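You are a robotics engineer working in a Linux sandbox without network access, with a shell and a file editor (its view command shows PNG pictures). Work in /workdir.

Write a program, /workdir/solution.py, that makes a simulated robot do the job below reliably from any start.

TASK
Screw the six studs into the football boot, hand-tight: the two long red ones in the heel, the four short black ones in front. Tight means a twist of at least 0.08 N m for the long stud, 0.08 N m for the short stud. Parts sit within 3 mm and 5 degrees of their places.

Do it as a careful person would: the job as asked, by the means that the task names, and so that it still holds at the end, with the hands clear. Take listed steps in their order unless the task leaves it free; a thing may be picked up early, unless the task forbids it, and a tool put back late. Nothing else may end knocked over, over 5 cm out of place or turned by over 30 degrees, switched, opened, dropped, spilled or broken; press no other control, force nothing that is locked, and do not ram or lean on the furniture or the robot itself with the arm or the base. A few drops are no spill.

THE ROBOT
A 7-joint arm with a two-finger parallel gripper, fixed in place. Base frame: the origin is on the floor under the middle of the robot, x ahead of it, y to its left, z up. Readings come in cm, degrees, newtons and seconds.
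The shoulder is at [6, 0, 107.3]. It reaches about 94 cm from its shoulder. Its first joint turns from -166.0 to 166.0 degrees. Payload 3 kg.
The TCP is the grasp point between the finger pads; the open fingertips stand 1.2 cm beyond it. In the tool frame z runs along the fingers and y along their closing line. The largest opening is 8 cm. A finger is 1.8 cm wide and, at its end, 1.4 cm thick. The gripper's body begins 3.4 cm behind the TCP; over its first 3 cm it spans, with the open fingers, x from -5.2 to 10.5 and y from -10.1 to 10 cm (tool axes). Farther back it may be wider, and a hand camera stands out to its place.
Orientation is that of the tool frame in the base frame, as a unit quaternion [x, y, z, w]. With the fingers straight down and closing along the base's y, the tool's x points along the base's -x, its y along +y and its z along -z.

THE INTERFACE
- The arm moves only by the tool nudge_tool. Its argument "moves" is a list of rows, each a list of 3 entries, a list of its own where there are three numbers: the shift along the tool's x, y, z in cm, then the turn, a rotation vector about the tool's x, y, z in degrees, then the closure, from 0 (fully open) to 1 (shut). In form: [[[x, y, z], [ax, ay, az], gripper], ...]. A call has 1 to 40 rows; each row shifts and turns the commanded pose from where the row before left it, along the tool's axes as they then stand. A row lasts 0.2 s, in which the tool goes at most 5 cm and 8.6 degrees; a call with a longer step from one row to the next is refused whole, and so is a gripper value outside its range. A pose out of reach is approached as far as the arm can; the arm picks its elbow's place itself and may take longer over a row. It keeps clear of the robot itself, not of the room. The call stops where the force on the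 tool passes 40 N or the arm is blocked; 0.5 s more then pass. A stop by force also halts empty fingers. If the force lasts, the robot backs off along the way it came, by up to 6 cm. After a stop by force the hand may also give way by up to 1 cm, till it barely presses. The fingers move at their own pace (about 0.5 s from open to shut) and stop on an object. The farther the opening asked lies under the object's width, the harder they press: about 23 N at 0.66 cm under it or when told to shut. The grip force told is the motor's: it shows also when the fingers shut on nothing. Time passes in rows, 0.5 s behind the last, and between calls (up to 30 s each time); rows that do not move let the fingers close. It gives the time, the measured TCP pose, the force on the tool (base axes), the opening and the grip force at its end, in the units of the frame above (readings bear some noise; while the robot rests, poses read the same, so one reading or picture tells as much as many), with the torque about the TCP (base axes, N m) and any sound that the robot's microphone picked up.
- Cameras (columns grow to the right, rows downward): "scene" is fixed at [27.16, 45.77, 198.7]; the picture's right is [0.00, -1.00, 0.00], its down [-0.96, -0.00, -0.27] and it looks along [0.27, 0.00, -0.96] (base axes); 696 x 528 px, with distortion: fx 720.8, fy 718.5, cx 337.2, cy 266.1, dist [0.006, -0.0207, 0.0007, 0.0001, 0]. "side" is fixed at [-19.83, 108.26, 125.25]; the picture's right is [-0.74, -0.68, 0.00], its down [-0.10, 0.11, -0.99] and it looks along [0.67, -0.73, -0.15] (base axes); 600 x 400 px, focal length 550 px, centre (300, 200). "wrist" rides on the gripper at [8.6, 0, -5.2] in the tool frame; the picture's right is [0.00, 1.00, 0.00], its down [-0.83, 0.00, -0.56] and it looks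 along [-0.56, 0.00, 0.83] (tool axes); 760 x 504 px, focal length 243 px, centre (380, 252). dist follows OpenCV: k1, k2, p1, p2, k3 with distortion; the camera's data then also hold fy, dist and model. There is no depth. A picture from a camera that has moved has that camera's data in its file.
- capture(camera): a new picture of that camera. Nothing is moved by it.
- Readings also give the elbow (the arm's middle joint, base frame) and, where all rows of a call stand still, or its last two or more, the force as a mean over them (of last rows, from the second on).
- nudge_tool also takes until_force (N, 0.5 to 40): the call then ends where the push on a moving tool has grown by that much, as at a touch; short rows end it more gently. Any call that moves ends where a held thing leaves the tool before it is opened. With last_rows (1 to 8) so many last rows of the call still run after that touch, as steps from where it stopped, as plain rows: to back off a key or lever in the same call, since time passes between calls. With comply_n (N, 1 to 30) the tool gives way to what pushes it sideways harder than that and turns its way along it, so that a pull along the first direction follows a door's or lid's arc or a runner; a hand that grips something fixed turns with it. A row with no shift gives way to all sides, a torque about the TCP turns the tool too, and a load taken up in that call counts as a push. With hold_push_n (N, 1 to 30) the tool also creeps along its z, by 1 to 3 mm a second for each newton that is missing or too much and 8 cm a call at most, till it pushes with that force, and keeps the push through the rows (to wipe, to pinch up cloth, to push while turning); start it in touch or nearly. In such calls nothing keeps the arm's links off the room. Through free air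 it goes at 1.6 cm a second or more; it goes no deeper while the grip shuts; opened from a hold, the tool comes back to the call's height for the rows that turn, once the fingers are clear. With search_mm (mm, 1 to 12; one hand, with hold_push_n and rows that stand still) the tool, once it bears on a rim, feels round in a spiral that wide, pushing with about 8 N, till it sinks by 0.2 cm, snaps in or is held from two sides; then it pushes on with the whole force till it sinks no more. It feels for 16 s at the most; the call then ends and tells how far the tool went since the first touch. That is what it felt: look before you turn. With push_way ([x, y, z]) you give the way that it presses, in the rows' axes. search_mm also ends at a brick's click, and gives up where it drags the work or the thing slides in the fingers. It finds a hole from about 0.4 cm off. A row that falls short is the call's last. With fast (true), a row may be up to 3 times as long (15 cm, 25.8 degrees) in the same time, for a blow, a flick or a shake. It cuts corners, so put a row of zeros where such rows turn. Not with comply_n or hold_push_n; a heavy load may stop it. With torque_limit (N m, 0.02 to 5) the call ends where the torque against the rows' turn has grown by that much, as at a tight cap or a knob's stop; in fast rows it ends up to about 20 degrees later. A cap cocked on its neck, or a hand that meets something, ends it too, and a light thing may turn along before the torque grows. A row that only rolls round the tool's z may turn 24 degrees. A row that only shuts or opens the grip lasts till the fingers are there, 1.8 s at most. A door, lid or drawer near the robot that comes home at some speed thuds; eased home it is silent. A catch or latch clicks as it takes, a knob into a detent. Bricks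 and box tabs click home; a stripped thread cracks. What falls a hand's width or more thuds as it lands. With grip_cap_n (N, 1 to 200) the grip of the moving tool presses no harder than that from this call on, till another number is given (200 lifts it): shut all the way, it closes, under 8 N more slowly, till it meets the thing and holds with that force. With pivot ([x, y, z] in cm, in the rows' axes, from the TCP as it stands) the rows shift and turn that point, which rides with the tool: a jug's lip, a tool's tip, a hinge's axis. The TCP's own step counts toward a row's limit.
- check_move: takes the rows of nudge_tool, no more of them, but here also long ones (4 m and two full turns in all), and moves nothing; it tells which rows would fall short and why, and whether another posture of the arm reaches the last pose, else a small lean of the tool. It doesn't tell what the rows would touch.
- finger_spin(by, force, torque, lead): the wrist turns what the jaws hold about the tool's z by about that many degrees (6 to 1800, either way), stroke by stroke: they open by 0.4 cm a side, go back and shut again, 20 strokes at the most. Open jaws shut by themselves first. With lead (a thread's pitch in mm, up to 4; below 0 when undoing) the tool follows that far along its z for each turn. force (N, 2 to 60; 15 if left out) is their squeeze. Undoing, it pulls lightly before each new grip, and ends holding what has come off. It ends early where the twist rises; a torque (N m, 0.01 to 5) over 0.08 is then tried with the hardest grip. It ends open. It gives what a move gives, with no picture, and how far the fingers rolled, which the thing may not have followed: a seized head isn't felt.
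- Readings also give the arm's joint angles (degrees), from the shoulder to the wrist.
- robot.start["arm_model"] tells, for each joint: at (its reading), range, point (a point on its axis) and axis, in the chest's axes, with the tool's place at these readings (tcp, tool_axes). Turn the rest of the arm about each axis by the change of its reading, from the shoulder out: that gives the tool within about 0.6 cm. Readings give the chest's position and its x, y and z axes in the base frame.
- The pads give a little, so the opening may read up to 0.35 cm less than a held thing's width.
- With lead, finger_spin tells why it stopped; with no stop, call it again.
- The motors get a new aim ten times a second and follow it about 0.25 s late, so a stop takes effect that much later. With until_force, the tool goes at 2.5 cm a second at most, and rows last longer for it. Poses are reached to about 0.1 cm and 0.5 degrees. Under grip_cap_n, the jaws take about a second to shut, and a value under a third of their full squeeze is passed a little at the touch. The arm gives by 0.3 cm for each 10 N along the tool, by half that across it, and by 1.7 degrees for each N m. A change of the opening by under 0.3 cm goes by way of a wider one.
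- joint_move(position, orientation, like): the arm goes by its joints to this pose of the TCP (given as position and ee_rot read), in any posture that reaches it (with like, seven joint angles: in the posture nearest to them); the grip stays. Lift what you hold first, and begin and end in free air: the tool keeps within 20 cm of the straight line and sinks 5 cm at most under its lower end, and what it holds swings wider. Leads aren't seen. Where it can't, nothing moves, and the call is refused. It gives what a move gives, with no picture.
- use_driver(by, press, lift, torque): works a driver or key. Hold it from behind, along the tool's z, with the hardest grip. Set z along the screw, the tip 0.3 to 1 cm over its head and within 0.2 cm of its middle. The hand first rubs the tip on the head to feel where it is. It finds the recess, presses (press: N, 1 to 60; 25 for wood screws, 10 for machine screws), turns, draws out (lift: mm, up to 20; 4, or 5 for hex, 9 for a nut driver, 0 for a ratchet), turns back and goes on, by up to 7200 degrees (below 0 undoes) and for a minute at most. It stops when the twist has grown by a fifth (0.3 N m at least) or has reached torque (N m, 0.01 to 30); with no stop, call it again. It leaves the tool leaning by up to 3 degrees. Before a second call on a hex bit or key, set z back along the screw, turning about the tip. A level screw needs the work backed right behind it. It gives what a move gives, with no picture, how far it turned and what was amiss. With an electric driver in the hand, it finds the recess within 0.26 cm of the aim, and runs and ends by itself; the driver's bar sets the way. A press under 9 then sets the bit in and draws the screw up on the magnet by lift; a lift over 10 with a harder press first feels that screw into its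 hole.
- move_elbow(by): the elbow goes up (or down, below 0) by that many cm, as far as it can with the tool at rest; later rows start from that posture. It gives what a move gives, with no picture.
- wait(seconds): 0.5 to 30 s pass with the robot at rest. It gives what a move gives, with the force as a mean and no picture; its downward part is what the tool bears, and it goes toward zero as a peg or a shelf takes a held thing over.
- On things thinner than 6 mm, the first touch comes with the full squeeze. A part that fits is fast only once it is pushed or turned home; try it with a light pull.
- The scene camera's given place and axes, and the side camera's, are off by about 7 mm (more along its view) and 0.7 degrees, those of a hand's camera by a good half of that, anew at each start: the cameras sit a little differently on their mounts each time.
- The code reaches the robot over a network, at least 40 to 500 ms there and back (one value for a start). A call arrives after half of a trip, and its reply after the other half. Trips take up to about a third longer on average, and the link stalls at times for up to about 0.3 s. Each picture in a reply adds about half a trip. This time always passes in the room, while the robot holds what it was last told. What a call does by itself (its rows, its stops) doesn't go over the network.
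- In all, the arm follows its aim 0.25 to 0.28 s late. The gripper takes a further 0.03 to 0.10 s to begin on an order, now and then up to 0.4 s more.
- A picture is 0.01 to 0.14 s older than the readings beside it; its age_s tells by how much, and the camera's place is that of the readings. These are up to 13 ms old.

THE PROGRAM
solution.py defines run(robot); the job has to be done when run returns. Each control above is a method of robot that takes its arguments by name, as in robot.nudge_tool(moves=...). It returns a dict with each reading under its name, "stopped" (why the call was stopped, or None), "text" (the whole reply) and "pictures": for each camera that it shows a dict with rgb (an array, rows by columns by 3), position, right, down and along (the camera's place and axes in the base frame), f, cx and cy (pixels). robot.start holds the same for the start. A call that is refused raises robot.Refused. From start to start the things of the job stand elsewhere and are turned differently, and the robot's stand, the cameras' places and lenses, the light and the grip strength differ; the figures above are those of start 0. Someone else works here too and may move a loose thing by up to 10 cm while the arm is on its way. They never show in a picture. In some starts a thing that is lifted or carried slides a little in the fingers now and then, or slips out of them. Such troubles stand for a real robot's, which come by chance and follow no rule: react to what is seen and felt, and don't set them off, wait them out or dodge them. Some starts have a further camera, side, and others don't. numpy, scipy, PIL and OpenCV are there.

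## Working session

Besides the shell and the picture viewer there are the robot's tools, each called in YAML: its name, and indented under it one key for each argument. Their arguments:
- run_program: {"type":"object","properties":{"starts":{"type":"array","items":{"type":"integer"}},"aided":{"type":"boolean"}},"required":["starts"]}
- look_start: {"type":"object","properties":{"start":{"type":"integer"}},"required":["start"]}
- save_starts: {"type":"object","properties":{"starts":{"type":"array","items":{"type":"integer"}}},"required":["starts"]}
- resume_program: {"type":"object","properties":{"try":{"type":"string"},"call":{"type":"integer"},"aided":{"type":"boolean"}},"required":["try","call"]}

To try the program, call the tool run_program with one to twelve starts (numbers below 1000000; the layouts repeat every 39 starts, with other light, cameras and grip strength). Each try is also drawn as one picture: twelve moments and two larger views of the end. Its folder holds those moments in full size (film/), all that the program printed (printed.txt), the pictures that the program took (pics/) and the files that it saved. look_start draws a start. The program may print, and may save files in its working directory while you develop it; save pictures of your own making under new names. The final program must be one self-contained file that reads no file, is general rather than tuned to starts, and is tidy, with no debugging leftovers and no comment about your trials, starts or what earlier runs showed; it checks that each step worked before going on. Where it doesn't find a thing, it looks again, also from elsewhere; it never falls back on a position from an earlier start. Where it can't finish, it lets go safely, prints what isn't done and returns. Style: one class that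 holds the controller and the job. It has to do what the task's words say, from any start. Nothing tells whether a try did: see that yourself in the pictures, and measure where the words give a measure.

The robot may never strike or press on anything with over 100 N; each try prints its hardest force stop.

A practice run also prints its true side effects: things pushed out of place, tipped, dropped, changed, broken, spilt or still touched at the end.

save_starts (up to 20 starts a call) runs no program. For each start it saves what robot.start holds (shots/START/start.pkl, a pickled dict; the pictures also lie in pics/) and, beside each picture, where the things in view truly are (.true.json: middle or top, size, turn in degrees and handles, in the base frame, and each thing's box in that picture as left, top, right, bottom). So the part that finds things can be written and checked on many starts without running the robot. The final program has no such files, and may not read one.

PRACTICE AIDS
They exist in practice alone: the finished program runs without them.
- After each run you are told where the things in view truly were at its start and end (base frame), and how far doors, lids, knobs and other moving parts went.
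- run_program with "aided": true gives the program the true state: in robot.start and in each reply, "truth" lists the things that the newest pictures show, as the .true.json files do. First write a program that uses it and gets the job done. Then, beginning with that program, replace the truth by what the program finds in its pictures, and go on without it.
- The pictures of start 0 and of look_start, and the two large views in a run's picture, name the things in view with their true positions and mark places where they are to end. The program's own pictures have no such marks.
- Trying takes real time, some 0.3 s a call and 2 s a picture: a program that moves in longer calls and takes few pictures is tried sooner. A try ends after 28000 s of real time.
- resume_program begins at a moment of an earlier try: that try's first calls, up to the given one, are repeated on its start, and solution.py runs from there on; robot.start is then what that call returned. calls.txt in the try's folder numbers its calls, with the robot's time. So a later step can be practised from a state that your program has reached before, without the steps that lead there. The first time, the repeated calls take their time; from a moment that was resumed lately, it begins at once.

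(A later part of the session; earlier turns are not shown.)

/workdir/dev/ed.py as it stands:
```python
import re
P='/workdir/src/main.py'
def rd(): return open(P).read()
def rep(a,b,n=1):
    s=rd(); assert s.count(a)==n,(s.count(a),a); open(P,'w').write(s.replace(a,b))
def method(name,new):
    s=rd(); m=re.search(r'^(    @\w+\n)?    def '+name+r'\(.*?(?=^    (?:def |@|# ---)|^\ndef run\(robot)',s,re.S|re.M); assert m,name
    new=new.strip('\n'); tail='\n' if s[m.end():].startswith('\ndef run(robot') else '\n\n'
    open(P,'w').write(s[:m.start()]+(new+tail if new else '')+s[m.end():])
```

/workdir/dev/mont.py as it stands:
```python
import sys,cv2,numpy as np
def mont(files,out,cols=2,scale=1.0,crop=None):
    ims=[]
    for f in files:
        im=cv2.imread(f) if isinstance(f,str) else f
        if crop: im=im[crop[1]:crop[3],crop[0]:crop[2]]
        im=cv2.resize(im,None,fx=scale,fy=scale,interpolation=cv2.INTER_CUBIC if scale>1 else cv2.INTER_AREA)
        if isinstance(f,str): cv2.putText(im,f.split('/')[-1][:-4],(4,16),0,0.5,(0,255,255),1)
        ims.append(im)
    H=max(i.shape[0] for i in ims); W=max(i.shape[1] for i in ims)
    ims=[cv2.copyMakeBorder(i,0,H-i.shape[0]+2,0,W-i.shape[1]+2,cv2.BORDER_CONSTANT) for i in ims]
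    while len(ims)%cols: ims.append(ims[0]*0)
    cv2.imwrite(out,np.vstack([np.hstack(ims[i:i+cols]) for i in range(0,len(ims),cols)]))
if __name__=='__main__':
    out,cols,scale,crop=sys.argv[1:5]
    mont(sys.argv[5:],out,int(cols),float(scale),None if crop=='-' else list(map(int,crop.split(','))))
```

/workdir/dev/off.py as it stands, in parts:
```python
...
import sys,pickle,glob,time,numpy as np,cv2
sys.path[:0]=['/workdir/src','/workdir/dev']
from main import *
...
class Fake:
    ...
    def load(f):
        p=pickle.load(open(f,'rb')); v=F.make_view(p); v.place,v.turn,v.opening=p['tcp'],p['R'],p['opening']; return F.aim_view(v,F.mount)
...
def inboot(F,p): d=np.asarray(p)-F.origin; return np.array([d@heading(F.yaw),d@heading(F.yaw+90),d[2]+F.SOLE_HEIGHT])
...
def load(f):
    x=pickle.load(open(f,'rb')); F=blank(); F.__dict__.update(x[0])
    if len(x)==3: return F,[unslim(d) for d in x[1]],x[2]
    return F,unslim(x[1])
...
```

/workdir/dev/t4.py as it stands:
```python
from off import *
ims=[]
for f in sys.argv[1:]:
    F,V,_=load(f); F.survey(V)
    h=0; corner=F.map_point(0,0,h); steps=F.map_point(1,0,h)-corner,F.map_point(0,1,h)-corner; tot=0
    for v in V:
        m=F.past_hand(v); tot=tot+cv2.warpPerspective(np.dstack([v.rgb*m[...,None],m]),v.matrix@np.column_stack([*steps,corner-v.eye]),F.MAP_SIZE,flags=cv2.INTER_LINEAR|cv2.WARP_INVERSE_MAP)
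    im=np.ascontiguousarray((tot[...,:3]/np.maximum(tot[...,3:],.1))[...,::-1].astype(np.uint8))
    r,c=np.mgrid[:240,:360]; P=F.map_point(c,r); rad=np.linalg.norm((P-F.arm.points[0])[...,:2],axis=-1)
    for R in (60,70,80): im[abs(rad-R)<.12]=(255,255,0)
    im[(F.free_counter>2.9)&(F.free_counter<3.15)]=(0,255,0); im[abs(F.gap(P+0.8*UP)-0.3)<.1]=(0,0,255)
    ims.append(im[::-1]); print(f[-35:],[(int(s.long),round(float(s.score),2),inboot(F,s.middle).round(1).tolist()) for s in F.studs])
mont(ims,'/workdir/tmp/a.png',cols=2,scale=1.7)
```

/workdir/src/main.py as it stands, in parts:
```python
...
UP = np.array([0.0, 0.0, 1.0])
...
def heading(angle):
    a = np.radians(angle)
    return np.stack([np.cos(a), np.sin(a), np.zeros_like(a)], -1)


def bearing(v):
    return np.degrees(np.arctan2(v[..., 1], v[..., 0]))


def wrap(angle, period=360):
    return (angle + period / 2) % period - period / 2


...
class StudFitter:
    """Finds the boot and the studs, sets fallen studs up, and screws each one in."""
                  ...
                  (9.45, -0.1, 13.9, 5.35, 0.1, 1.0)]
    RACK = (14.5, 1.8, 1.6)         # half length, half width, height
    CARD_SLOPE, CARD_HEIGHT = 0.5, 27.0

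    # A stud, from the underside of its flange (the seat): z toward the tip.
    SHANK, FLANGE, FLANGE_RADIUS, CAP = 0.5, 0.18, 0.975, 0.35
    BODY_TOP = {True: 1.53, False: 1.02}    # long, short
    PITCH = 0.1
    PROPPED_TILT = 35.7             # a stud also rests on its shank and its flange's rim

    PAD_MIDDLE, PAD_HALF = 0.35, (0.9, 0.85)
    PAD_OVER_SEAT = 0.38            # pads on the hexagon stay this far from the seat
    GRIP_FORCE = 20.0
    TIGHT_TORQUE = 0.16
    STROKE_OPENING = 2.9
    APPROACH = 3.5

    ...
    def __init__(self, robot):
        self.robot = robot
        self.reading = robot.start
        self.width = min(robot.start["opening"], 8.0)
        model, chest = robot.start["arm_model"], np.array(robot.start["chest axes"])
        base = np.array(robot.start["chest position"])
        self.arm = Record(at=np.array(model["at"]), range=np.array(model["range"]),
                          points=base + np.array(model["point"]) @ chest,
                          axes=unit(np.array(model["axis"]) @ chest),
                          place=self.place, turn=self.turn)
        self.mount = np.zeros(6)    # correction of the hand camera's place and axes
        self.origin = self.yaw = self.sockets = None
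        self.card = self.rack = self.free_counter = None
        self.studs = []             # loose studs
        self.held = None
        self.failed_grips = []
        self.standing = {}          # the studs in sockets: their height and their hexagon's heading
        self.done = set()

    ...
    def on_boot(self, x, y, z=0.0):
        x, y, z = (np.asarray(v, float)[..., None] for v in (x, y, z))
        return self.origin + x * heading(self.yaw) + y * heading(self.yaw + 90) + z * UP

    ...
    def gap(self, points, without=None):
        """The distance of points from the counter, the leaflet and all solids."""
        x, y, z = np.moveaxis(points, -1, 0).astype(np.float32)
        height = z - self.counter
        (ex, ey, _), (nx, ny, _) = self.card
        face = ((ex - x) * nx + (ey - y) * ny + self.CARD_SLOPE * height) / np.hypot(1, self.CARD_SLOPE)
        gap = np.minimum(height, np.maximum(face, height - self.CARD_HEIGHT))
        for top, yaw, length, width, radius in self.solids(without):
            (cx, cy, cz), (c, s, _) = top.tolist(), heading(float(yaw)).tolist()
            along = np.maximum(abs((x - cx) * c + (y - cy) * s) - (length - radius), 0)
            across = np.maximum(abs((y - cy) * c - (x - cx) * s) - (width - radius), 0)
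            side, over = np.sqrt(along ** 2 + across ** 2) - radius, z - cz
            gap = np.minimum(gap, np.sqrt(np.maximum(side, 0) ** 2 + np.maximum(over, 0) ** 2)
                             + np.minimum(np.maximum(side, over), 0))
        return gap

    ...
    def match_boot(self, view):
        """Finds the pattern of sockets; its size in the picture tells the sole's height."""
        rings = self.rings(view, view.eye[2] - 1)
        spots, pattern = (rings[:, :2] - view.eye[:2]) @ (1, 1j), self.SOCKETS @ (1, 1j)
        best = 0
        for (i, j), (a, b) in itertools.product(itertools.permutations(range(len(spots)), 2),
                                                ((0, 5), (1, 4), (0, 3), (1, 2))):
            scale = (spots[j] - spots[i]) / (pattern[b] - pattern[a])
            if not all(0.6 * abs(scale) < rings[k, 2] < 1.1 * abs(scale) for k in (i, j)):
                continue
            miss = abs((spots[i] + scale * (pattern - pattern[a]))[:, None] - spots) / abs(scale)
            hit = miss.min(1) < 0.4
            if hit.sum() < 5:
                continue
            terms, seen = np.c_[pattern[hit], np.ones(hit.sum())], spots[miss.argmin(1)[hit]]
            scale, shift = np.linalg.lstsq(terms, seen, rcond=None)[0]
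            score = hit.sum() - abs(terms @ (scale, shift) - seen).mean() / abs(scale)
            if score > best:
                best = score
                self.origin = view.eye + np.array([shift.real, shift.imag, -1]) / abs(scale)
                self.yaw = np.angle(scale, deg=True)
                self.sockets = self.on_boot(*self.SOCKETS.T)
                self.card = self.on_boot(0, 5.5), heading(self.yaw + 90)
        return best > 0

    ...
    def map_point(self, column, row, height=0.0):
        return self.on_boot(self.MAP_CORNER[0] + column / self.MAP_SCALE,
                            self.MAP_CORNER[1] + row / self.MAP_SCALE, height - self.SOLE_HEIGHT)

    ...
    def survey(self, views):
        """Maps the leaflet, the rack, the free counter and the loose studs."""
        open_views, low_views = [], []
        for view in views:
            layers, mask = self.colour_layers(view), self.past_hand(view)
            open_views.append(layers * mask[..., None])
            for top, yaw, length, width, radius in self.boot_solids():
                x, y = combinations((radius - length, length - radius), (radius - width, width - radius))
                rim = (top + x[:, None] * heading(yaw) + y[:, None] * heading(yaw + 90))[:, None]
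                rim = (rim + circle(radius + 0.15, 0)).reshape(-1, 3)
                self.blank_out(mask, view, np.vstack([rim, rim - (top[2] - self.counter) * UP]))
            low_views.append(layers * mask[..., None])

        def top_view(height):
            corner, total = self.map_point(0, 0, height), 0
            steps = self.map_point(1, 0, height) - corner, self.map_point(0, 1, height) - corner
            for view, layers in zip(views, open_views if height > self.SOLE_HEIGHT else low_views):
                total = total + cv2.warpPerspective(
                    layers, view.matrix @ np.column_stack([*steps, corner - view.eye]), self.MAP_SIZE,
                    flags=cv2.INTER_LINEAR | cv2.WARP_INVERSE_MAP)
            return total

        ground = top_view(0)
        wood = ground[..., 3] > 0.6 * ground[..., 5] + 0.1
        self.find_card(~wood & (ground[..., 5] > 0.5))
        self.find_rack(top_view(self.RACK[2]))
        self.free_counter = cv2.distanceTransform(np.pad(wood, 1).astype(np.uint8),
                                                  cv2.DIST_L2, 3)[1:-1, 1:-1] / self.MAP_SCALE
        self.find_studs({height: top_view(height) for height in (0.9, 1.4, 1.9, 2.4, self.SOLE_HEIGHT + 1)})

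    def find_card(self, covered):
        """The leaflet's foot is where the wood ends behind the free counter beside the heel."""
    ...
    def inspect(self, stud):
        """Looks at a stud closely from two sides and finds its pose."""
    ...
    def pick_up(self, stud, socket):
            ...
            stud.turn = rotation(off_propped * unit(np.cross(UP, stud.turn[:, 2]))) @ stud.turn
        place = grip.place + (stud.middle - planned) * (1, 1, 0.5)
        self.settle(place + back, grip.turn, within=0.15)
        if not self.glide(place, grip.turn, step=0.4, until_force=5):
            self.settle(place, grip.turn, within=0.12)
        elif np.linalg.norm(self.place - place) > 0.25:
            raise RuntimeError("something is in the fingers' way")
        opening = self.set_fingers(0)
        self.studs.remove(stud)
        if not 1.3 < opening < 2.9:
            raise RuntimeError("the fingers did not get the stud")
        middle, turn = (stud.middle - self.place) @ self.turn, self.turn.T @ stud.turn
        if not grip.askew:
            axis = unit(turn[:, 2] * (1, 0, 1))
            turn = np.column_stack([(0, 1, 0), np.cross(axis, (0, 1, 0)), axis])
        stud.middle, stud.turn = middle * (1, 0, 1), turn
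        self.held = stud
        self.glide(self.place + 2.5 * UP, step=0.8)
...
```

View /workdir/tmp/a.png

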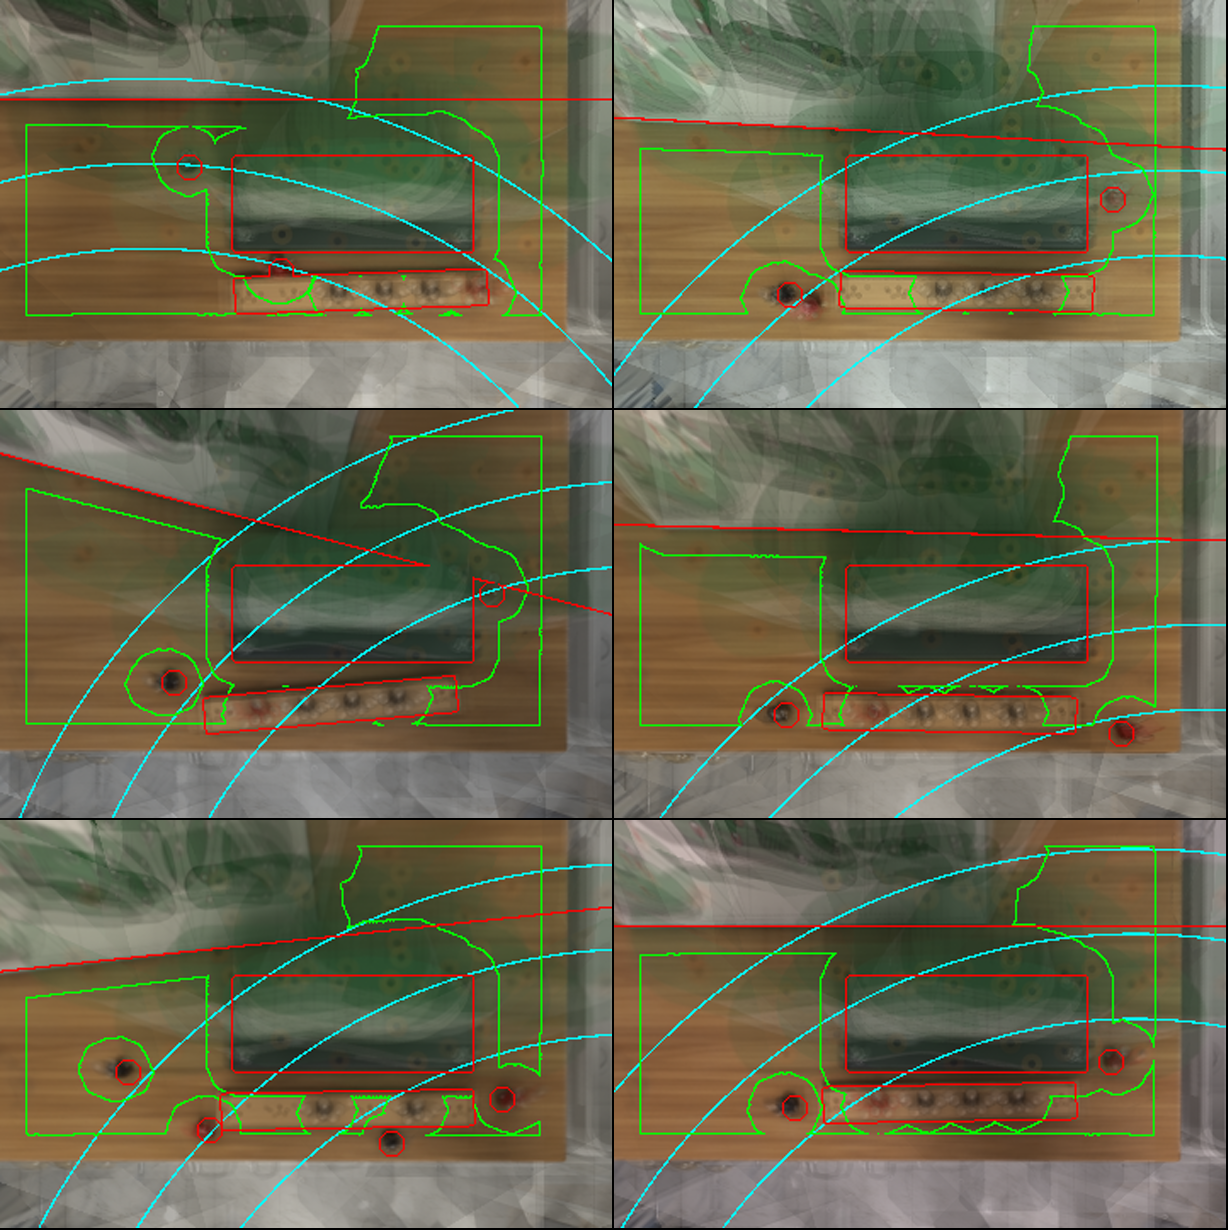

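```bash
cd /workdir && cat > tmp/e.py <<'EOF'
import sys; sys.path.insert(0,'/workdir/dev')
from ed import *
rep("        self.studs.remove(stud)\n","        self.studs = [other for other in self.studs if other is not stud]\n")
rep("PROPPED_TILT = 35.7  ","PROPPED_TILT = 34.5  ")
rep("self.card = self.rack = self.free_counter = None","self.card = self.front = self.rack = self.free_counter = None")
rep("""                self.card = self.on_boot(0, 5.5), heading(self.yaw + 90)
""","""                self.card = self.on_boot(100, 5.5), heading(self.yaw + 90)
                self.front = self.on_boot(0, -100), heading(self.yaw - 90)
""")
rep("""        (ex, ey, _), (nx, ny, _) = self.card
        face = ((ex - x) * nx + (ey - y) * ny + self.CARD_SLOPE * height) / np.hypot(1, self.CARD_SLOPE)
        gap = np.minimum(height, np.maximum(face, height - self.CARD_HEIGHT))
""","""        (ex, ey, _), (nx, ny, _) = self.front
        gap = np.clip((x - ex) * nx + (y - ey) * ny, height, height + 3)
        (ex, ey, _), (nx, ny, _) = self.card
        face = ((ex - x) * nx + (ey - y) * ny + self.CARD_SLOPE * height) / np.hypot(1, self.CARD_SLOPE)
        beside = (x - ex) * ny - (y - ey) * nx
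        gap = np.minimum(gap, np.maximum(np.maximum(face, beside), height - self.CARD_HEIGHT))
""")
rep("        self.find_card(~wood & (ground[..., 5] > 0.5))\n","        self.find_borders(wood, ~wood & (ground[..., 5] > 0.5))\n")
method("find_card",'''
    def border(self, covered, x_from, x_to, y, way):
        """A point and the normal of the line where the wood ends, seen from y along way (1 or -1)."""
        scale, (x0, y0) = self.MAP_SCALE, self.MAP_CORNER
        first, columns = int((y - y0) * scale), np.arange(int((x_from - x0) * scale), int((x_to - x0) * scale))
        solid = cv2.erode(covered[first::way, columns].astype(np.uint8), np.ones((int(3 * scale), 1)), anchor=(0, 0))
        solid[-1] = 1
        rows, half = first + way * solid.argmax(0), len(columns) // 2
        slope = np.clip(np.median(rows[-half:] - rows[:half]) / (len(columns) - half), -0.4, 0.4)
        return (self.map_point(0, np.percentile(rows - slope * columns, 30)),
                way * heading(self.yaw + 90 + np.degrees(np.arctan(slope))))

    def find_borders(self, wood, covered):
        """The counter's front edge, and the right end of the leaflet's foot."""
        self.front = self.border(covered, -20, 30, -13, -1)
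        foot, back = self.border(covered, -21, -6, -3, 1)
        line, end = foot + np.arange(0, 130, 0.5)[:, None] * np.cross(back, UP), 0
        for depth in (5, 10):
            offsets = (line + depth * back - self.map_point(0, 0)) * self.MAP_SCALE
            column, row = (offsets @ heading(np.array([self.yaw, self.yaw + 90])).T).T.astype(np.float32)
            bare = cv2.remap(wood.astype(np.float32), column[None], row[None], cv2.INTER_NEAREST)[0]
            runs = np.r_[np.convolve(bare, np.ones(8), "valid") > 7.5, True]
            end = max(end, runs.argmax() + 4)
        self.card = line[end], back
''')
EOF
python3 tmp/e.py && cd dev && cat > t11.py <<'EOF'
from off import *
for f in sorted(glob.glob('/workdir/runs/01[23]_start*/x*_survey.pkl')):
    F,V,_=load(f); F.front=F.on_boot(0,-100),heading(F.yaw-90); F.survey(V)
    print(f[14:-11],len(V),'card',inboot(F,F.card[0]).round(1)[:2],round(wrap(bearing(F.card[1])-F.yaw-90),1),'front',inboot(F,F.front[0]).round(1)[:2],round(wrap(bearing(F.front[1])-F.yaw+90),1),len(F.studs))
EOF
python3 t11.py; python3 - <<'EOF'
from off import *
for s in list(range(40))+[78,117]:
    st=pickle.load(open(f'/workdir/shots/{s}/start.pkl','rb'))
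    print(s,st['position'],np.round(st['joint angles']).astype(int).tolist(), end=' | ' if s%2==0 else '\n')
print(st['arm_model']['range'])
EOF
```

```text
012_start0/x0018 9 card [14.4  8.9] 4.5 front [-32. -16.] -0.5 6
012_start1/x0018 9 card [93.7 35.6] 11.9 front [-32.  -16.1] -0.5 6
012_start1/x0321 3 card [87.3 53.8] 21.8 front [-32.  -16.4] -0.0 4
012_start2/x0018 9 card [93.  36.6] 13.3 front [-32.  -16.2] 0.0 6
012_start2/x0250 3 card [87.3 52.3] 21.8 front [-32.  -16.1] -0.5 5
012_start2/x0300 6 card [93.  36.5] 13.3 front [-32.  -16.2] 0.0 6
013_start12/x0019 9 card [20.5 13.7] -7.5 front [-32.  -16.4] 0.0 6
013_start13/x0019 9 card [ 9.  12.2] 0.0 front [-32.  -16.1] -0.5 6
013_start13/x0032 3 card [87.3 53.5] 21.8 front [-32.  -16.4] 0.0 6
013_start13/x0119 3 card [87.3 53.7] 21.8 front [-32.  -16.4] 0.0 5
013_start13/x0138 6 card [ 9.  12.2] 0.0 front [-32. -16.] -0.5 5
013_start13/x0160 6 card [ 9.  12.2] 0.0 front [-32. -16.] -0.5 5
013_start13/x0175 3 card [87.3 53.2] 21.8 front [-32.  -16.4] 0.0 5
013_start13/x0409 3 card [87.3 53.2] 21.8 front [-32.  -16.1] -0.5 2
013_start13/x0490 3 card [87.3 53.7] 21.8 front [-32.  -16.4] 0.0 1
013_start13/x0509 6 card [ 9.  12.2] 0.0 front [-32. -16.] -0.5 1
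013_start13/x0528 6 card [ 9.  11.5] -1.5 front [-32. -16.] -0.5 1
013_start21/x0019 9 card [18.  8.] 1.5 front [-32.  -16.2] 0.0 6
013_start22/x0019 9 card [9.8 6.8] -6.0 front [-32.  -15.8] -0.5 6
013_start25/x0019 9 card [16.9  7.4] -3.0 front [-32.  -16.2] -0.0 5
013_start25/x0100 3 card [20.5  8.2] -1.5 front [-32.  -16.4] -0.0 5
013_start28/x0019 9 card [9.6 7.7] -14.7 front [-32. -16.] -0.5 6
013_start28/x0032 3 card [87.3 55.5] 21.8 front [-32.  -16.1] -0.5 5
013_start28/x0101 3 card [87.3 55.6] 21.8 front [-32.  -16.1] -0.5 5
013_start29/x0019 9 card [92.3 37.7] 14.7 front [-32.  -16.4] 0.0 6
013_start30/x0019 9 card [15.  11.4] 0.0 front [-32.  -16.2] 0.0 6
013_start30/x0219 3 card [87.3 52.7] 21.8 front [-32.  -16.4] 0.0 3
013_start30/x0283 6 card [15.  11.4] 0.0 front [-32.  -16.2] 0.0 3
013_start30/x0348 3 card [87.3 52.6] 21.8 front [-32.  -16.2] 0.0 2
013_start33/x0019 9 card [20.  9.] -1.5 front [-32.  -16.4] 0.0 6
013_start33/x0041 3 card [19.5 10.9] 1.5 front [-32.  -16.2] -0.5 6
013_start33/x0067 5 card [18.5  9.8] 0.0 front [-32.  -16.4] 0.0 6
013_start33/x0092 5 card [18.  9.] -1.5 front [-32.  -16.4] 0.0 6
013_start33/x0114 3 card [19.  10.9] 1.5 front [-32.  -16.6] 0.0 6
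013_start33/x0135 3 card [19.5 10. ] 0.0 front [-32.  -16.3] -0.5 6
013_start33/x0162 5 card [18.5  9. ] -1.5 front [-32.  -16.1] -0.5 6
013_start33/x0187 5 card [18.  9.] -1.5 front [-32.  -16.4] 0.0 6
013_start33/x0209 3 card [19.5 10.9] 1.5 front [-32.  -16.6] 0.0 6
013_start33/x0447 3 card [19.5 10. ] 0.0 front [-32.  -16.3] -0.5 3
013_start33/x0525 5 card [18.5  9.8] 0.0 front [-32.  -16.4] 0.0 3
013_start37/x0019 9 card [10.8 10.5] 6.0 front [-32. -16.] -0.5 6
013_start37/x0420 3 card [19.1 12.3] 7.5 front [-32.  -16.4] 0.0 1
013_start37/x0439 6 card [11.8 10.6] 6.0 front [-32. -16.] -0.5 1
013_start37/x0458 6 card [13.7 10.8] 6.0 front [-32. -16.] -0.5 1
013_start49/x0019 9 card [96.3 19.4] 3.0 front [-32.  -16.2] 0.0 7
013_start49/x0380 3 card [87.3 54.9] 21.8 front [-32.  -16.4] 0.0 1
013_start49/x0400 6 card [96.3 19.4] 3.0 front [-32.  -16.2] 0.0 1
013_start49/x0503 6 card [96.3 19.4] 3.0 front [-32. -16.] -0.5 1
013_start49/x0545 3 card [87.3 54.9] 21.8 front [-32.  -16.4] 0.0 1
013_start6/x0019 9 card [14.7  9.7] -10.4 front [-32. -16.] -0.5 6
0 [4.76, 37.4, 128.09] [65, -34, 18, 118, 10, 94, 81] | 1 [19.8, 43.26, 121.94] [74, -19, -1, 117, 0, 82, 73]
2 [20.71, 46.97, 124.12] [72, -12, 1, 107, 0, 85, 72] | 3 [37.03, -19.97, 129.8] [-25, -31, -5, 116, -3, 96, -30]
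4 [36.68, 31.01, 126.17] [42, -21, 3, 113, 1, 88, 44] | 5 [12.43, 41.4, 119.85] [76, -26, 4, 126, 2, 80, 80]
6 [39.78, 8.2, 127.59] [5, -36, 6, 122, 3, 94, 10] | 7 [29.09, 35.53, 121.67] [53, -25, 3, 122, 1, 82, 56]
8 [43.03, 12.09, 125.95] [12, -30, 5, 120, 2, 89, 16] | 9 [23.89, 30.15, 127.73] [52, -36, 5, 122, 3, 94, 56]
10 [-25.93, 38.61, 130.29] [38, -34, 64, 92, 31, 103, 105] | 11 [3.51, 43.86, 129.68] [67, -21, 20, 106, 7, 94, 86]
12 [27.85, 26.0, 127.43] [41, -38, 6, 124, 4, 94, 46] | 13 [0.91, 39.95, 122.99] [67, -31, 22, 123, 11, 86, 86]
14 [39.02, 29.06, 129.55] [37, -19, 4, 106, 1, 93, 40] | 15 [21.83, 37.16, 119.48] [85, -29, -14, 129, -7, 80, 74]
16 [-8.28, 47.39, 125.1] [79, -13, 24, 105, 5, 87, 102] | 17 [-15.13, 47.78, 125.21] [72, -8, 38, 99, 5, 87, 110]
18 [1.08, 39.24, 124.52] [67, -32, 22, 122, 12, 88, 86] | 19 [38.02, 26.79, 119.94] [37, -26, 2, 126, 1, 80, 39]
20 [42.6, 3.59, 129.94] [0, -32, 4, 116, 2, 96, 4] | 21 [30.01, 27.43, 125.08] [43, -34, 4, 125, 2, 89, 46]
22 [43.94, -0.33, 128.85] [0, -30, 0, 116, 0, 94, 0] | 23 [47.38, 9.12, 123.34] [8, -24, 3, 120, 1, 84, 11]
24 [-1.61, 47.23, 119.41] [43, -24, 47, 116, 17, 81, 85] | 25 [25.93, 29.11, 130.12] [46, -34, 6, 117, 3, 97, 52]
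26 [48.36, 6.46, 121.46] [5, -24, 3, 122, 1, 82, 8] | 27 [41.54, 23.15, 120.74] [29, -25, 3, 124, 1, 81, 32]
28 [41.77, 10.94, 120.14] [11, -34, 4, 132, 2, 82, 15] | 29 [35.86, 28.79, 128.83] [39, -24, 4, 111, 2, 93, 42]
30 [27.02, 27.73, 120.52] [54, -38, -1, 134, 0, 84, 53] | 31 [52.26, -3.32, 122.02] [-2, -18, -2, 116, -1, 82, -4]
32 [27.97, 42.97, 129.06] [60, -12, 3, 100, 1, 92, 62] | 33 [40.98, 31.04, 127.21] [39, -16, 2, 106, 1, 90, 41]
34 [41.37, 25.35, 124.64] [31, -22, 4, 116, 2, 86, 34] | 35 [20.83, 44.33, 126.1] [69, -16, 2, 108, 0, 88, 71]
36 [15.21, 40.06, 120.31] [73, -27, 3, 126, 1, 80, 76] | 37 [4.09, 39.61, 123.09] [64, -32, 22, 124, 11, 86, 82]
38 [45.8, -27.7, 120.38] [8, -18, -37, 114, -11, 81, -26] | 39 [35.92, 25.83, 124.05] [35, -29, 5, 123, 2, 86, 39]
78 [24.79, 37.71, 127.7] [58, -23, 4, 112, 2, 91, 62] | 117 [29.62, 30.28, 122.94] [48, -31, 3, 126, 2, 85, 50]
[[-164.0, 164.0], [-99.0, 99.0], [-164.0, 164.0], [6.0, 174.0], [-164.0, 164.0], [-33.0, 179.0], [-209.0, 119.0]]
```

```bash
cd /workdir/dev && sed -i 's/F,V,_=load(f); F.survey(V)/F,V,_=load(f); F.front=F.on_boot(0,-100),heading(F.yaw-90); F.survey(V)/' t4.py && python3 t4.py $(for s in 012_start1 012_start2 013_start29 013_start49 013_start28 013_start12; do ls ../runs/$s/x*_survey.pkl | head -1; done)
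```

```text
../runs/012_start1/x0018_survey.pkl [(0, 0.97, [18.8, -11.2, 2.4]), (0, 0.97, [13.8, -11.6, 2.4]), (0, 0.96, [9.0, -12.0, 2.4]), (1, 0.96, [23.8, -10.8, 1.9]), (0, 0.9, [-9.4, -2.8, 1.4]), (1, 0.87, [3.8, -12.2, 1.9])]
../runs/012_start2/x0018_survey.pkl [(0, 0.97, [7.6, -10.2, 2.4]), (0, 0.96, [12.6, -10.8, 2.4]), (0, 0.96, [17.4, -11.2, 2.4]), (0, 0.94, [-14.8, 0.0, 1.4]), (1, 0.77, [22.4, -11.8, 1.9]), (1, 0.74, [2.6, -9.6, 1.9])]
./runs/013_start29/x0019_survey.pkl [(1, 1.01, [27.0, -8.8, 1.9]), (0, 0.98, [12.0, -9.8, 2.4]), (0, 0.97, [17.0, -9.4, 2.4]), (0, 0.95, [22.0, -9.0, 2.4]), (0, 0.94, [-9.6, -2.2, 1.4]), (1, 0.85, [6.8, -10.2, 1.9])]
./runs/013_start49/x0019_survey.pkl [(1, 1.0, [-7.6, -10.0, 1.9]), (0, 0.99, [7.4, -11.6, 2.4]), (0, 0.98, [2.4, -11.0, 2.4]), (0, 0.98, [-2.6, -10.6, 2.4]), (0, 0.96, [-19.4, -9.0, 0.9]), (1, 0.79, [12.4, -12.0, 1.9]), (0, 0.57, [-17.6, -9.2, 2.4])]
./runs/013_start28/x0019_survey.pkl [(0, 0.97, [4.4, -11.0, 2.4]), (0, 0.97, [9.4, -10.6, 2.4]), (0, 0.97, [14.2, -10.2, 2.4]), (0, 0.96, [-11.6, -8.2, 1.4]), (1, 0.89, [25.8, 2.2, 0.9]), (1, 0.87, [-0.6, -11.4, 1.9])]
./runs/013_start12/x0019_survey.pkl [(0, 0.98, [13.2, -11.2, 2.4]), (0, 0.98, [3.2, -11.6, 2.4]), (0, 0.96, [-6.8, -12.2, 2.4]), (1, 0.96, [-1.8, -11.8, 1.9]), (1, 0.89, [18.2, -11.0, 1.9]), (0, 0.61, [9.2, -15.4, 1.4])]
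```

View /workdir/tmp/a.png

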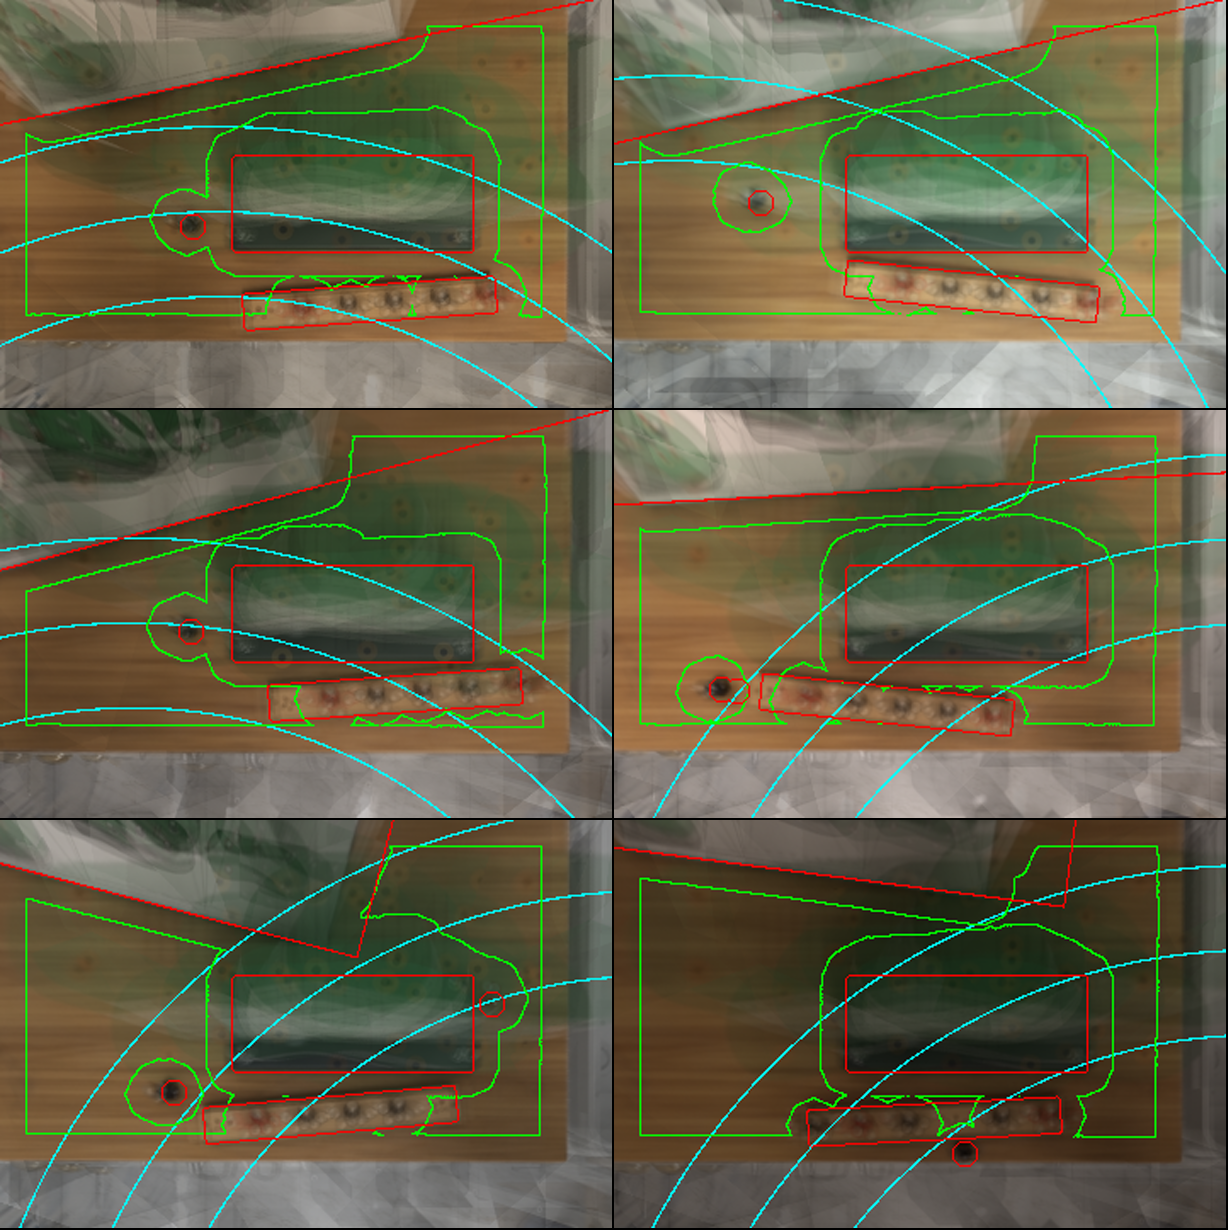

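```bash
cd /workdir/dev && cat > t12.py <<'EOF'
from off import *
import main,inspect,textwrap
src=textwrap.dedent(inspect.getsource(StudFitter.find_studs)).replace('0.55','0.25'); d={}; exec(src,main.__dict__,d); StudFitter.find_studs=d['find_studs']
for f in sorted(glob.glob('/workdir/runs/01[23]_start*/x*_survey.pkl')):
    F,V,_=load(f); F.front=F.on_boot(0,-100),heading(F.yaw-90); F.survey(V)
    print(f[18:-11],len(V),sum(s.score>0.75 for s in F.studs),[('L' if s.long else 'S',round(float(s.score),2),inboot(F,s.middle).round(1).tolist()) for s in F.studs if s.score<0.75][:4])
EOF
python3 t12.py | sed "s/, /,/g; s/'//g"
```

```text
start0/x0018 9 6 [(S,0.46,[34.8,13.6,0.9]),(S,0.46,[34.8,7.4,0.9]),(S,0.45,[34.8,16.8,0.9]),(S,0.39,[12.6,-17.0,0.9])]
start1/x0018 9 6 [(S,0.5,[30.0,-17.0,0.9]),(S,0.47,[26.6,-17.0,0.9]),(S,0.45,[24.0,-17.0,0.9]),(S,0.42,[34.8,14.2,0.9])]
start1/x0321 3 4 [(S,0.52,[30.4,-17.2,0.9]),(S,0.51,[28.6,-17.2,1.9]),(S,0.48,[26.4,-17.2,0.9]),(S,0.47,[23.2,-17.2,0.9])]
start2/x0018 9 5 [(L,0.74,[2.6,-9.6,1.9]),(S,0.46,[35.0,14.6,0.9]),(S,0.46,[35.0,12.0,0.9]),(S,0.45,[27.8,-17.2,0.9])]
start2/x0250 3 5 [(S,0.52,[28.4,-17.0,0.9]),(S,0.5,[25.8,-17.0,2.4]),(S,0.47,[24.0,-17.0,0.9]),(S,0.46,[20.2,-17.0,2.4])]
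start2/x0300 6 5 [(L,0.71,[0.8,1.8,11.8]),(S,0.42,[29.2,-17.0,0.9]),(S,0.42,[35.2,9.8,0.9]),(S,0.42,[35.2,1.4,0.9])]
start12/x0019 9 5 [(S,0.61,[9.2,-15.4,1.4]),(S,0.44,[35.0,14.4,0.9]),(S,0.41,[35.0,7.6,0.9]),(S,0.41,[27.2,-17.4,2.4])]
start13/x0019 9 6 [(S,0.49,[31.0,-17.2,0.9]),(S,0.48,[34.8,8.6,0.9]),(S,0.46,[34.8,13.8,0.9]),(S,0.46,[34.8,16.4,0.9])]
start13/x0032 3 6 [(S,0.5,[30.2,-17.2,1.4]),(S,0.49,[28.4,-17.2,2.4]),(S,0.47,[26.6,-17.2,1.4]),(S,0.41,[35.2,4.8,0.9])]
start13/x0119 3 5 [(S,0.49,[31.4,-17.2,0.9]),(S,0.48,[29.6,-17.2,1.9]),(S,0.47,[27.2,-17.2,1.9]),(S,0.46,[25.2,-17.2,1.9])]
start13/x0138 6 5 [(S,0.44,[35.2,22.4,0.9]),(S,0.44,[35.2,20.8,0.9]),(S,0.42,[35.0,16.6,0.9]),(S,0.42,[35.2,5.8,0.9])]
start13/x0160 6 5 [(S,0.46,[35.2,20.0,0.9]),(S,0.45,[35.2,23.8,0.9]),(S,0.44,[35.0,17.0,0.9]),(S,0.43,[35.2,5.0,0.9])]
start13/x0175 3 5 [(S,0.51,[31.2,-17.2,0.9]),(S,0.5,[29.2,-17.2,1.9]),(S,0.47,[26.4,-17.2,1.4]),(S,0.4,[35.4,5.0,0.9])]
start13/x0409 3 2 [(S,0.5,[31.2,-17.2,0.9]),(S,0.5,[29.2,-17.2,1.9]),(S,0.47,[26.2,-17.0,1.9]),(S,0.4,[35.4,9.2,0.9])]
start13/x0490 3 1 [(S,0.49,[31.4,-17.2,0.9]),(S,0.48,[29.4,-17.2,1.9]),(S,0.47,[26.6,-17.0,1.4]),(S,0.46,[24.6,-17.2,1.9])]
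start13/x0509 6 1 [(S,0.45,[35.2,22.2,0.9]),(S,0.43,[35.2,1.6,0.9]),(S,0.43,[35.2,8.0,0.9]),(S,0.43,[35.2,5.4,0.9])]
start13/x0528 6 1 [(S,0.44,[35.2,23.2,0.9]),(S,0.43,[35.2,21.2,0.9]),(S,0.43,[35.2,8.4,0.9]),(S,0.43,[35.2,1.8,0.9])]
start21/x0019 9 6 [(S,0.49,[-17.8,-16.8,0.9]),(S,0.47,[34.8,16.4,0.9]),(S,0.47,[34.8,13.2,0.9]),(S,0.46,[34.6,2.2,0.9])]
start22/x0019 9 6 [(S,0.44,[34.6,8.2,0.9]),(S,0.43,[34.6,13.4,0.9]),(S,0.43,[34.6,16.0,0.9]),(S,0.42,[34.8,5.6,0.9])]
start25/x0019 9 5 [(L,0.54,[-8.4,-12.2,0.9]),(S,0.49,[34.8,10.6,0.9]),(S,0.48,[34.6,16.6,0.9]),(S,0.47,[34.6,14.4,0.9])]
start25/x0100 3 4 [(L,0.58,[-8.2,-12.2,0.9]),(S,0.4,[35.2,5.8,0.9]),(S,0.4,[35.2,4.0,0.9]),(S,0.39,[26.6,-17.6,1.9])]
start28/x0019 9 6 [(S,0.46,[34.8,9.6,0.9]),(S,0.45,[34.8,14.0,0.9]),(S,0.45,[34.8,16.6,0.9]),(S,0.43,[29.4,-17.0,1.4])]
start28/x0032 3 5 [(L,0.55,[26.2,1.0,2.4]),(S,0.41,[35.2,8.4,0.9]),(S,0.41,[27.4,-17.2,2.4]),(S,0.4,[29.2,-17.4,1.4])]
start28/x0101 3 4 [(L,0.55,[26.2,1.0,2.4]),(S,0.42,[27.4,-17.4,2.4]),(S,0.42,[35.2,9.0,0.9]),(S,0.41,[29.2,-17.4,1.4])]
start29/x0019 9 6 [(S,0.49,[35.4,11.4,0.9]),(S,0.48,[35.2,16.0,0.9]),(S,0.47,[31.4,-17.4,0.9]),(S,0.46,[29.2,-17.2,0.9])]
start30/x0019 9 6 [(S,0.48,[34.8,11.6,0.9]),(S,0.48,[-30.0,-16.8,0.9]),(S,0.47,[34.8,16.4,0.9]),(S,0.43,[24.8,-16.8,0.9])]
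start30/x0219 3 3 [(S,0.52,[29.6,-17.0,0.9]),(S,0.52,[27.8,-17.0,1.9]),(S,0.47,[25.2,-17.0,1.4]),(S,0.4,[35.2,1.4,0.9])]
start30/x0283 6 3 [(S,0.45,[25.8,-17.0,0.9]),(S,0.42,[-2.2,-5.8,1.9]),(S,0.37,[35.4,2.8,0.9]),(S,0.35,[35.4,-1.2,0.9])]
start30/x0348 3 2 [(S,0.52,[29.0,-17.0,0.9]),(S,0.51,[27.2,-17.0,1.9]),(S,0.5,[-19.6,-4.4,2.4]),(L,0.46,[1.8,-3.0,11.8])]
start33/x0019 9 6 [(S,0.49,[35.2,16.8,0.9]),(S,0.44,[34.4,14.0,1.9]),(S,0.42,[35.0,8.0,0.9]),(S,0.41,[35.0,5.8,0.9])]
start33/x0041 3 6 [(S,0.38,[35.4,12.2,0.9]),(S,0.38,[35.4,9.6,0.9]),(S,0.37,[35.4,5.2,0.9]),(S,0.36,[35.2,7.4,2.4])]
start33/x0067 5 6 [(S,0.32,[9.8,-17.4,0.9]),(S,0.31,[32.8,17.0,2.4]),(S,0.3,[36.8,9.6,0.9]),(S,0.3,[36.8,12.6,0.9])]
start33/x0092 5 6 [(S,0.32,[10.0,-17.2,0.9]),(S,0.31,[33.0,17.0,2.4]),(S,0.3,[36.8,11.8,0.9]),(S,0.29,[36.6,7.4,0.9])]
start33/x0114 3 6 [(S,0.41,[35.2,9.2,0.9]),(S,0.4,[35.2,12.0,0.9]),(S,0.39,[35.2,7.0,0.9]),(S,0.39,[35.2,4.6,0.9])]
start33/x0135 3 6 [(S,0.41,[35.2,9.0,0.9]),(S,0.4,[35.2,10.8,0.9]),(S,0.38,[35.4,5.2,0.9]),(S,0.35,[34.8,17.4,0.9])]
start33/x0162 5 6 [(S,0.3,[9.8,-17.6,0.9]),(S,0.3,[36.6,5.8,0.9]),(S,0.3,[37.0,10.4,1.9]),(S,0.3,[36.8,12.8,0.9])]
start33/x0187 5 6 [(S,0.31,[10.0,-17.8,0.9]),(S,0.3,[36.8,10.8,0.9]),(S,0.29,[36.6,7.2,0.9]),(S,0.29,[33.0,16.4,2.4])]
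start33/x0209 3 6 [(S,0.4,[35.2,8.8,0.9]),(S,0.4,[35.2,11.0,0.9]),(S,0.37,[35.4,4.8,0.9]),(S,0.34,[34.8,17.8,0.9])]
start33/x0447 3 3 [(S,0.43,[35.2,9.2,0.9]),(S,0.42,[35.2,11.6,0.9]),(S,0.4,[35.4,4.8,0.9]),(S,0.37,[34.8,19.0,0.9])]
start33/x0525 5 3 [(L,0.36,[26.6,-13.6,2.4]),(S,0.33,[10.0,-17.4,0.9]),(S,0.31,[32.8,16.8,2.4]),(S,0.3,[36.8,12.2,0.9])]
start37/x0019 9 6 [(S,0.49,[34.8,12.2,0.9]),(S,0.49,[34.8,15.8,0.9]),(S,0.45,[34.8,19.4,0.9]),(S,0.43,[-29.8,-17.2,0.9])]
start37/x0420 3 1 [(L,0.45,[1.4,1.4,11.8]),(S,0.41,[35.2,5.6,0.9]),(S,0.41,[35.2,8.0,0.9]),(S,0.36,[34.8,13.0,0.9])]
start37/x0439 6 1 [(S,0.37,[35.4,5.0,0.9]),(S,0.32,[35.4,16.2,0.9]),(S,0.31,[35.8,9.0,1.4]),(S,0.31,[35.6,6.6,1.4])]
start37/x0458 6 1 [(S,0.36,[35.4,6.8,0.9]),(S,0.31,[35.6,15.2,0.9]),(S,0.31,[35.8,9.8,1.4]),(S,0.3,[35.8,19.0,0.9])]
start49/x0019 9 6 [(S,0.57,[-17.6,-9.2,2.4]),(S,0.49,[34.8,10.0,0.9]),(S,0.49,[34.8,13.6,0.9]),(S,0.48,[34.4,16.2,1.4])]
start49/x0380 3 1 [(S,0.42,[35.2,5.8,0.9]),(S,0.41,[35.2,2.8,0.9]),(S,0.38,[29.4,-17.6,0.9]),(S,0.38,[34.8,12.4,0.9])]
start49/x0400 6 1 [(S,0.38,[35.4,2.8,0.9]),(S,0.38,[35.4,6.0,0.9]),(S,0.33,[35.4,11.2,0.9]),(S,0.33,[35.6,16.2,0.9])]
start49/x0503 6 1 [(S,0.37,[35.4,2.6,0.9]),(S,0.37,[35.4,5.2,0.9]),(S,0.32,[35.6,13.0,0.9]),(S,0.3,[35.8,6.8,1.9])]
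start49/x0545 3 1 [(S,0.42,[-20.4,-1.0,2.4]),(S,0.41,[35.2,6.4,0.9]),(S,0.41,[35.2,4.0,0.9]),(S,0.38,[34.8,13.2,0.9])]
start6/x0019 9 6 [(S,0.49,[35.0,14.6,0.9]),(S,0.49,[35.0,11.2,0.9]),(S,0.48,[35.0,16.4,0.9]),(S,0.48,[-30.0,-16.8,0.9])]
```

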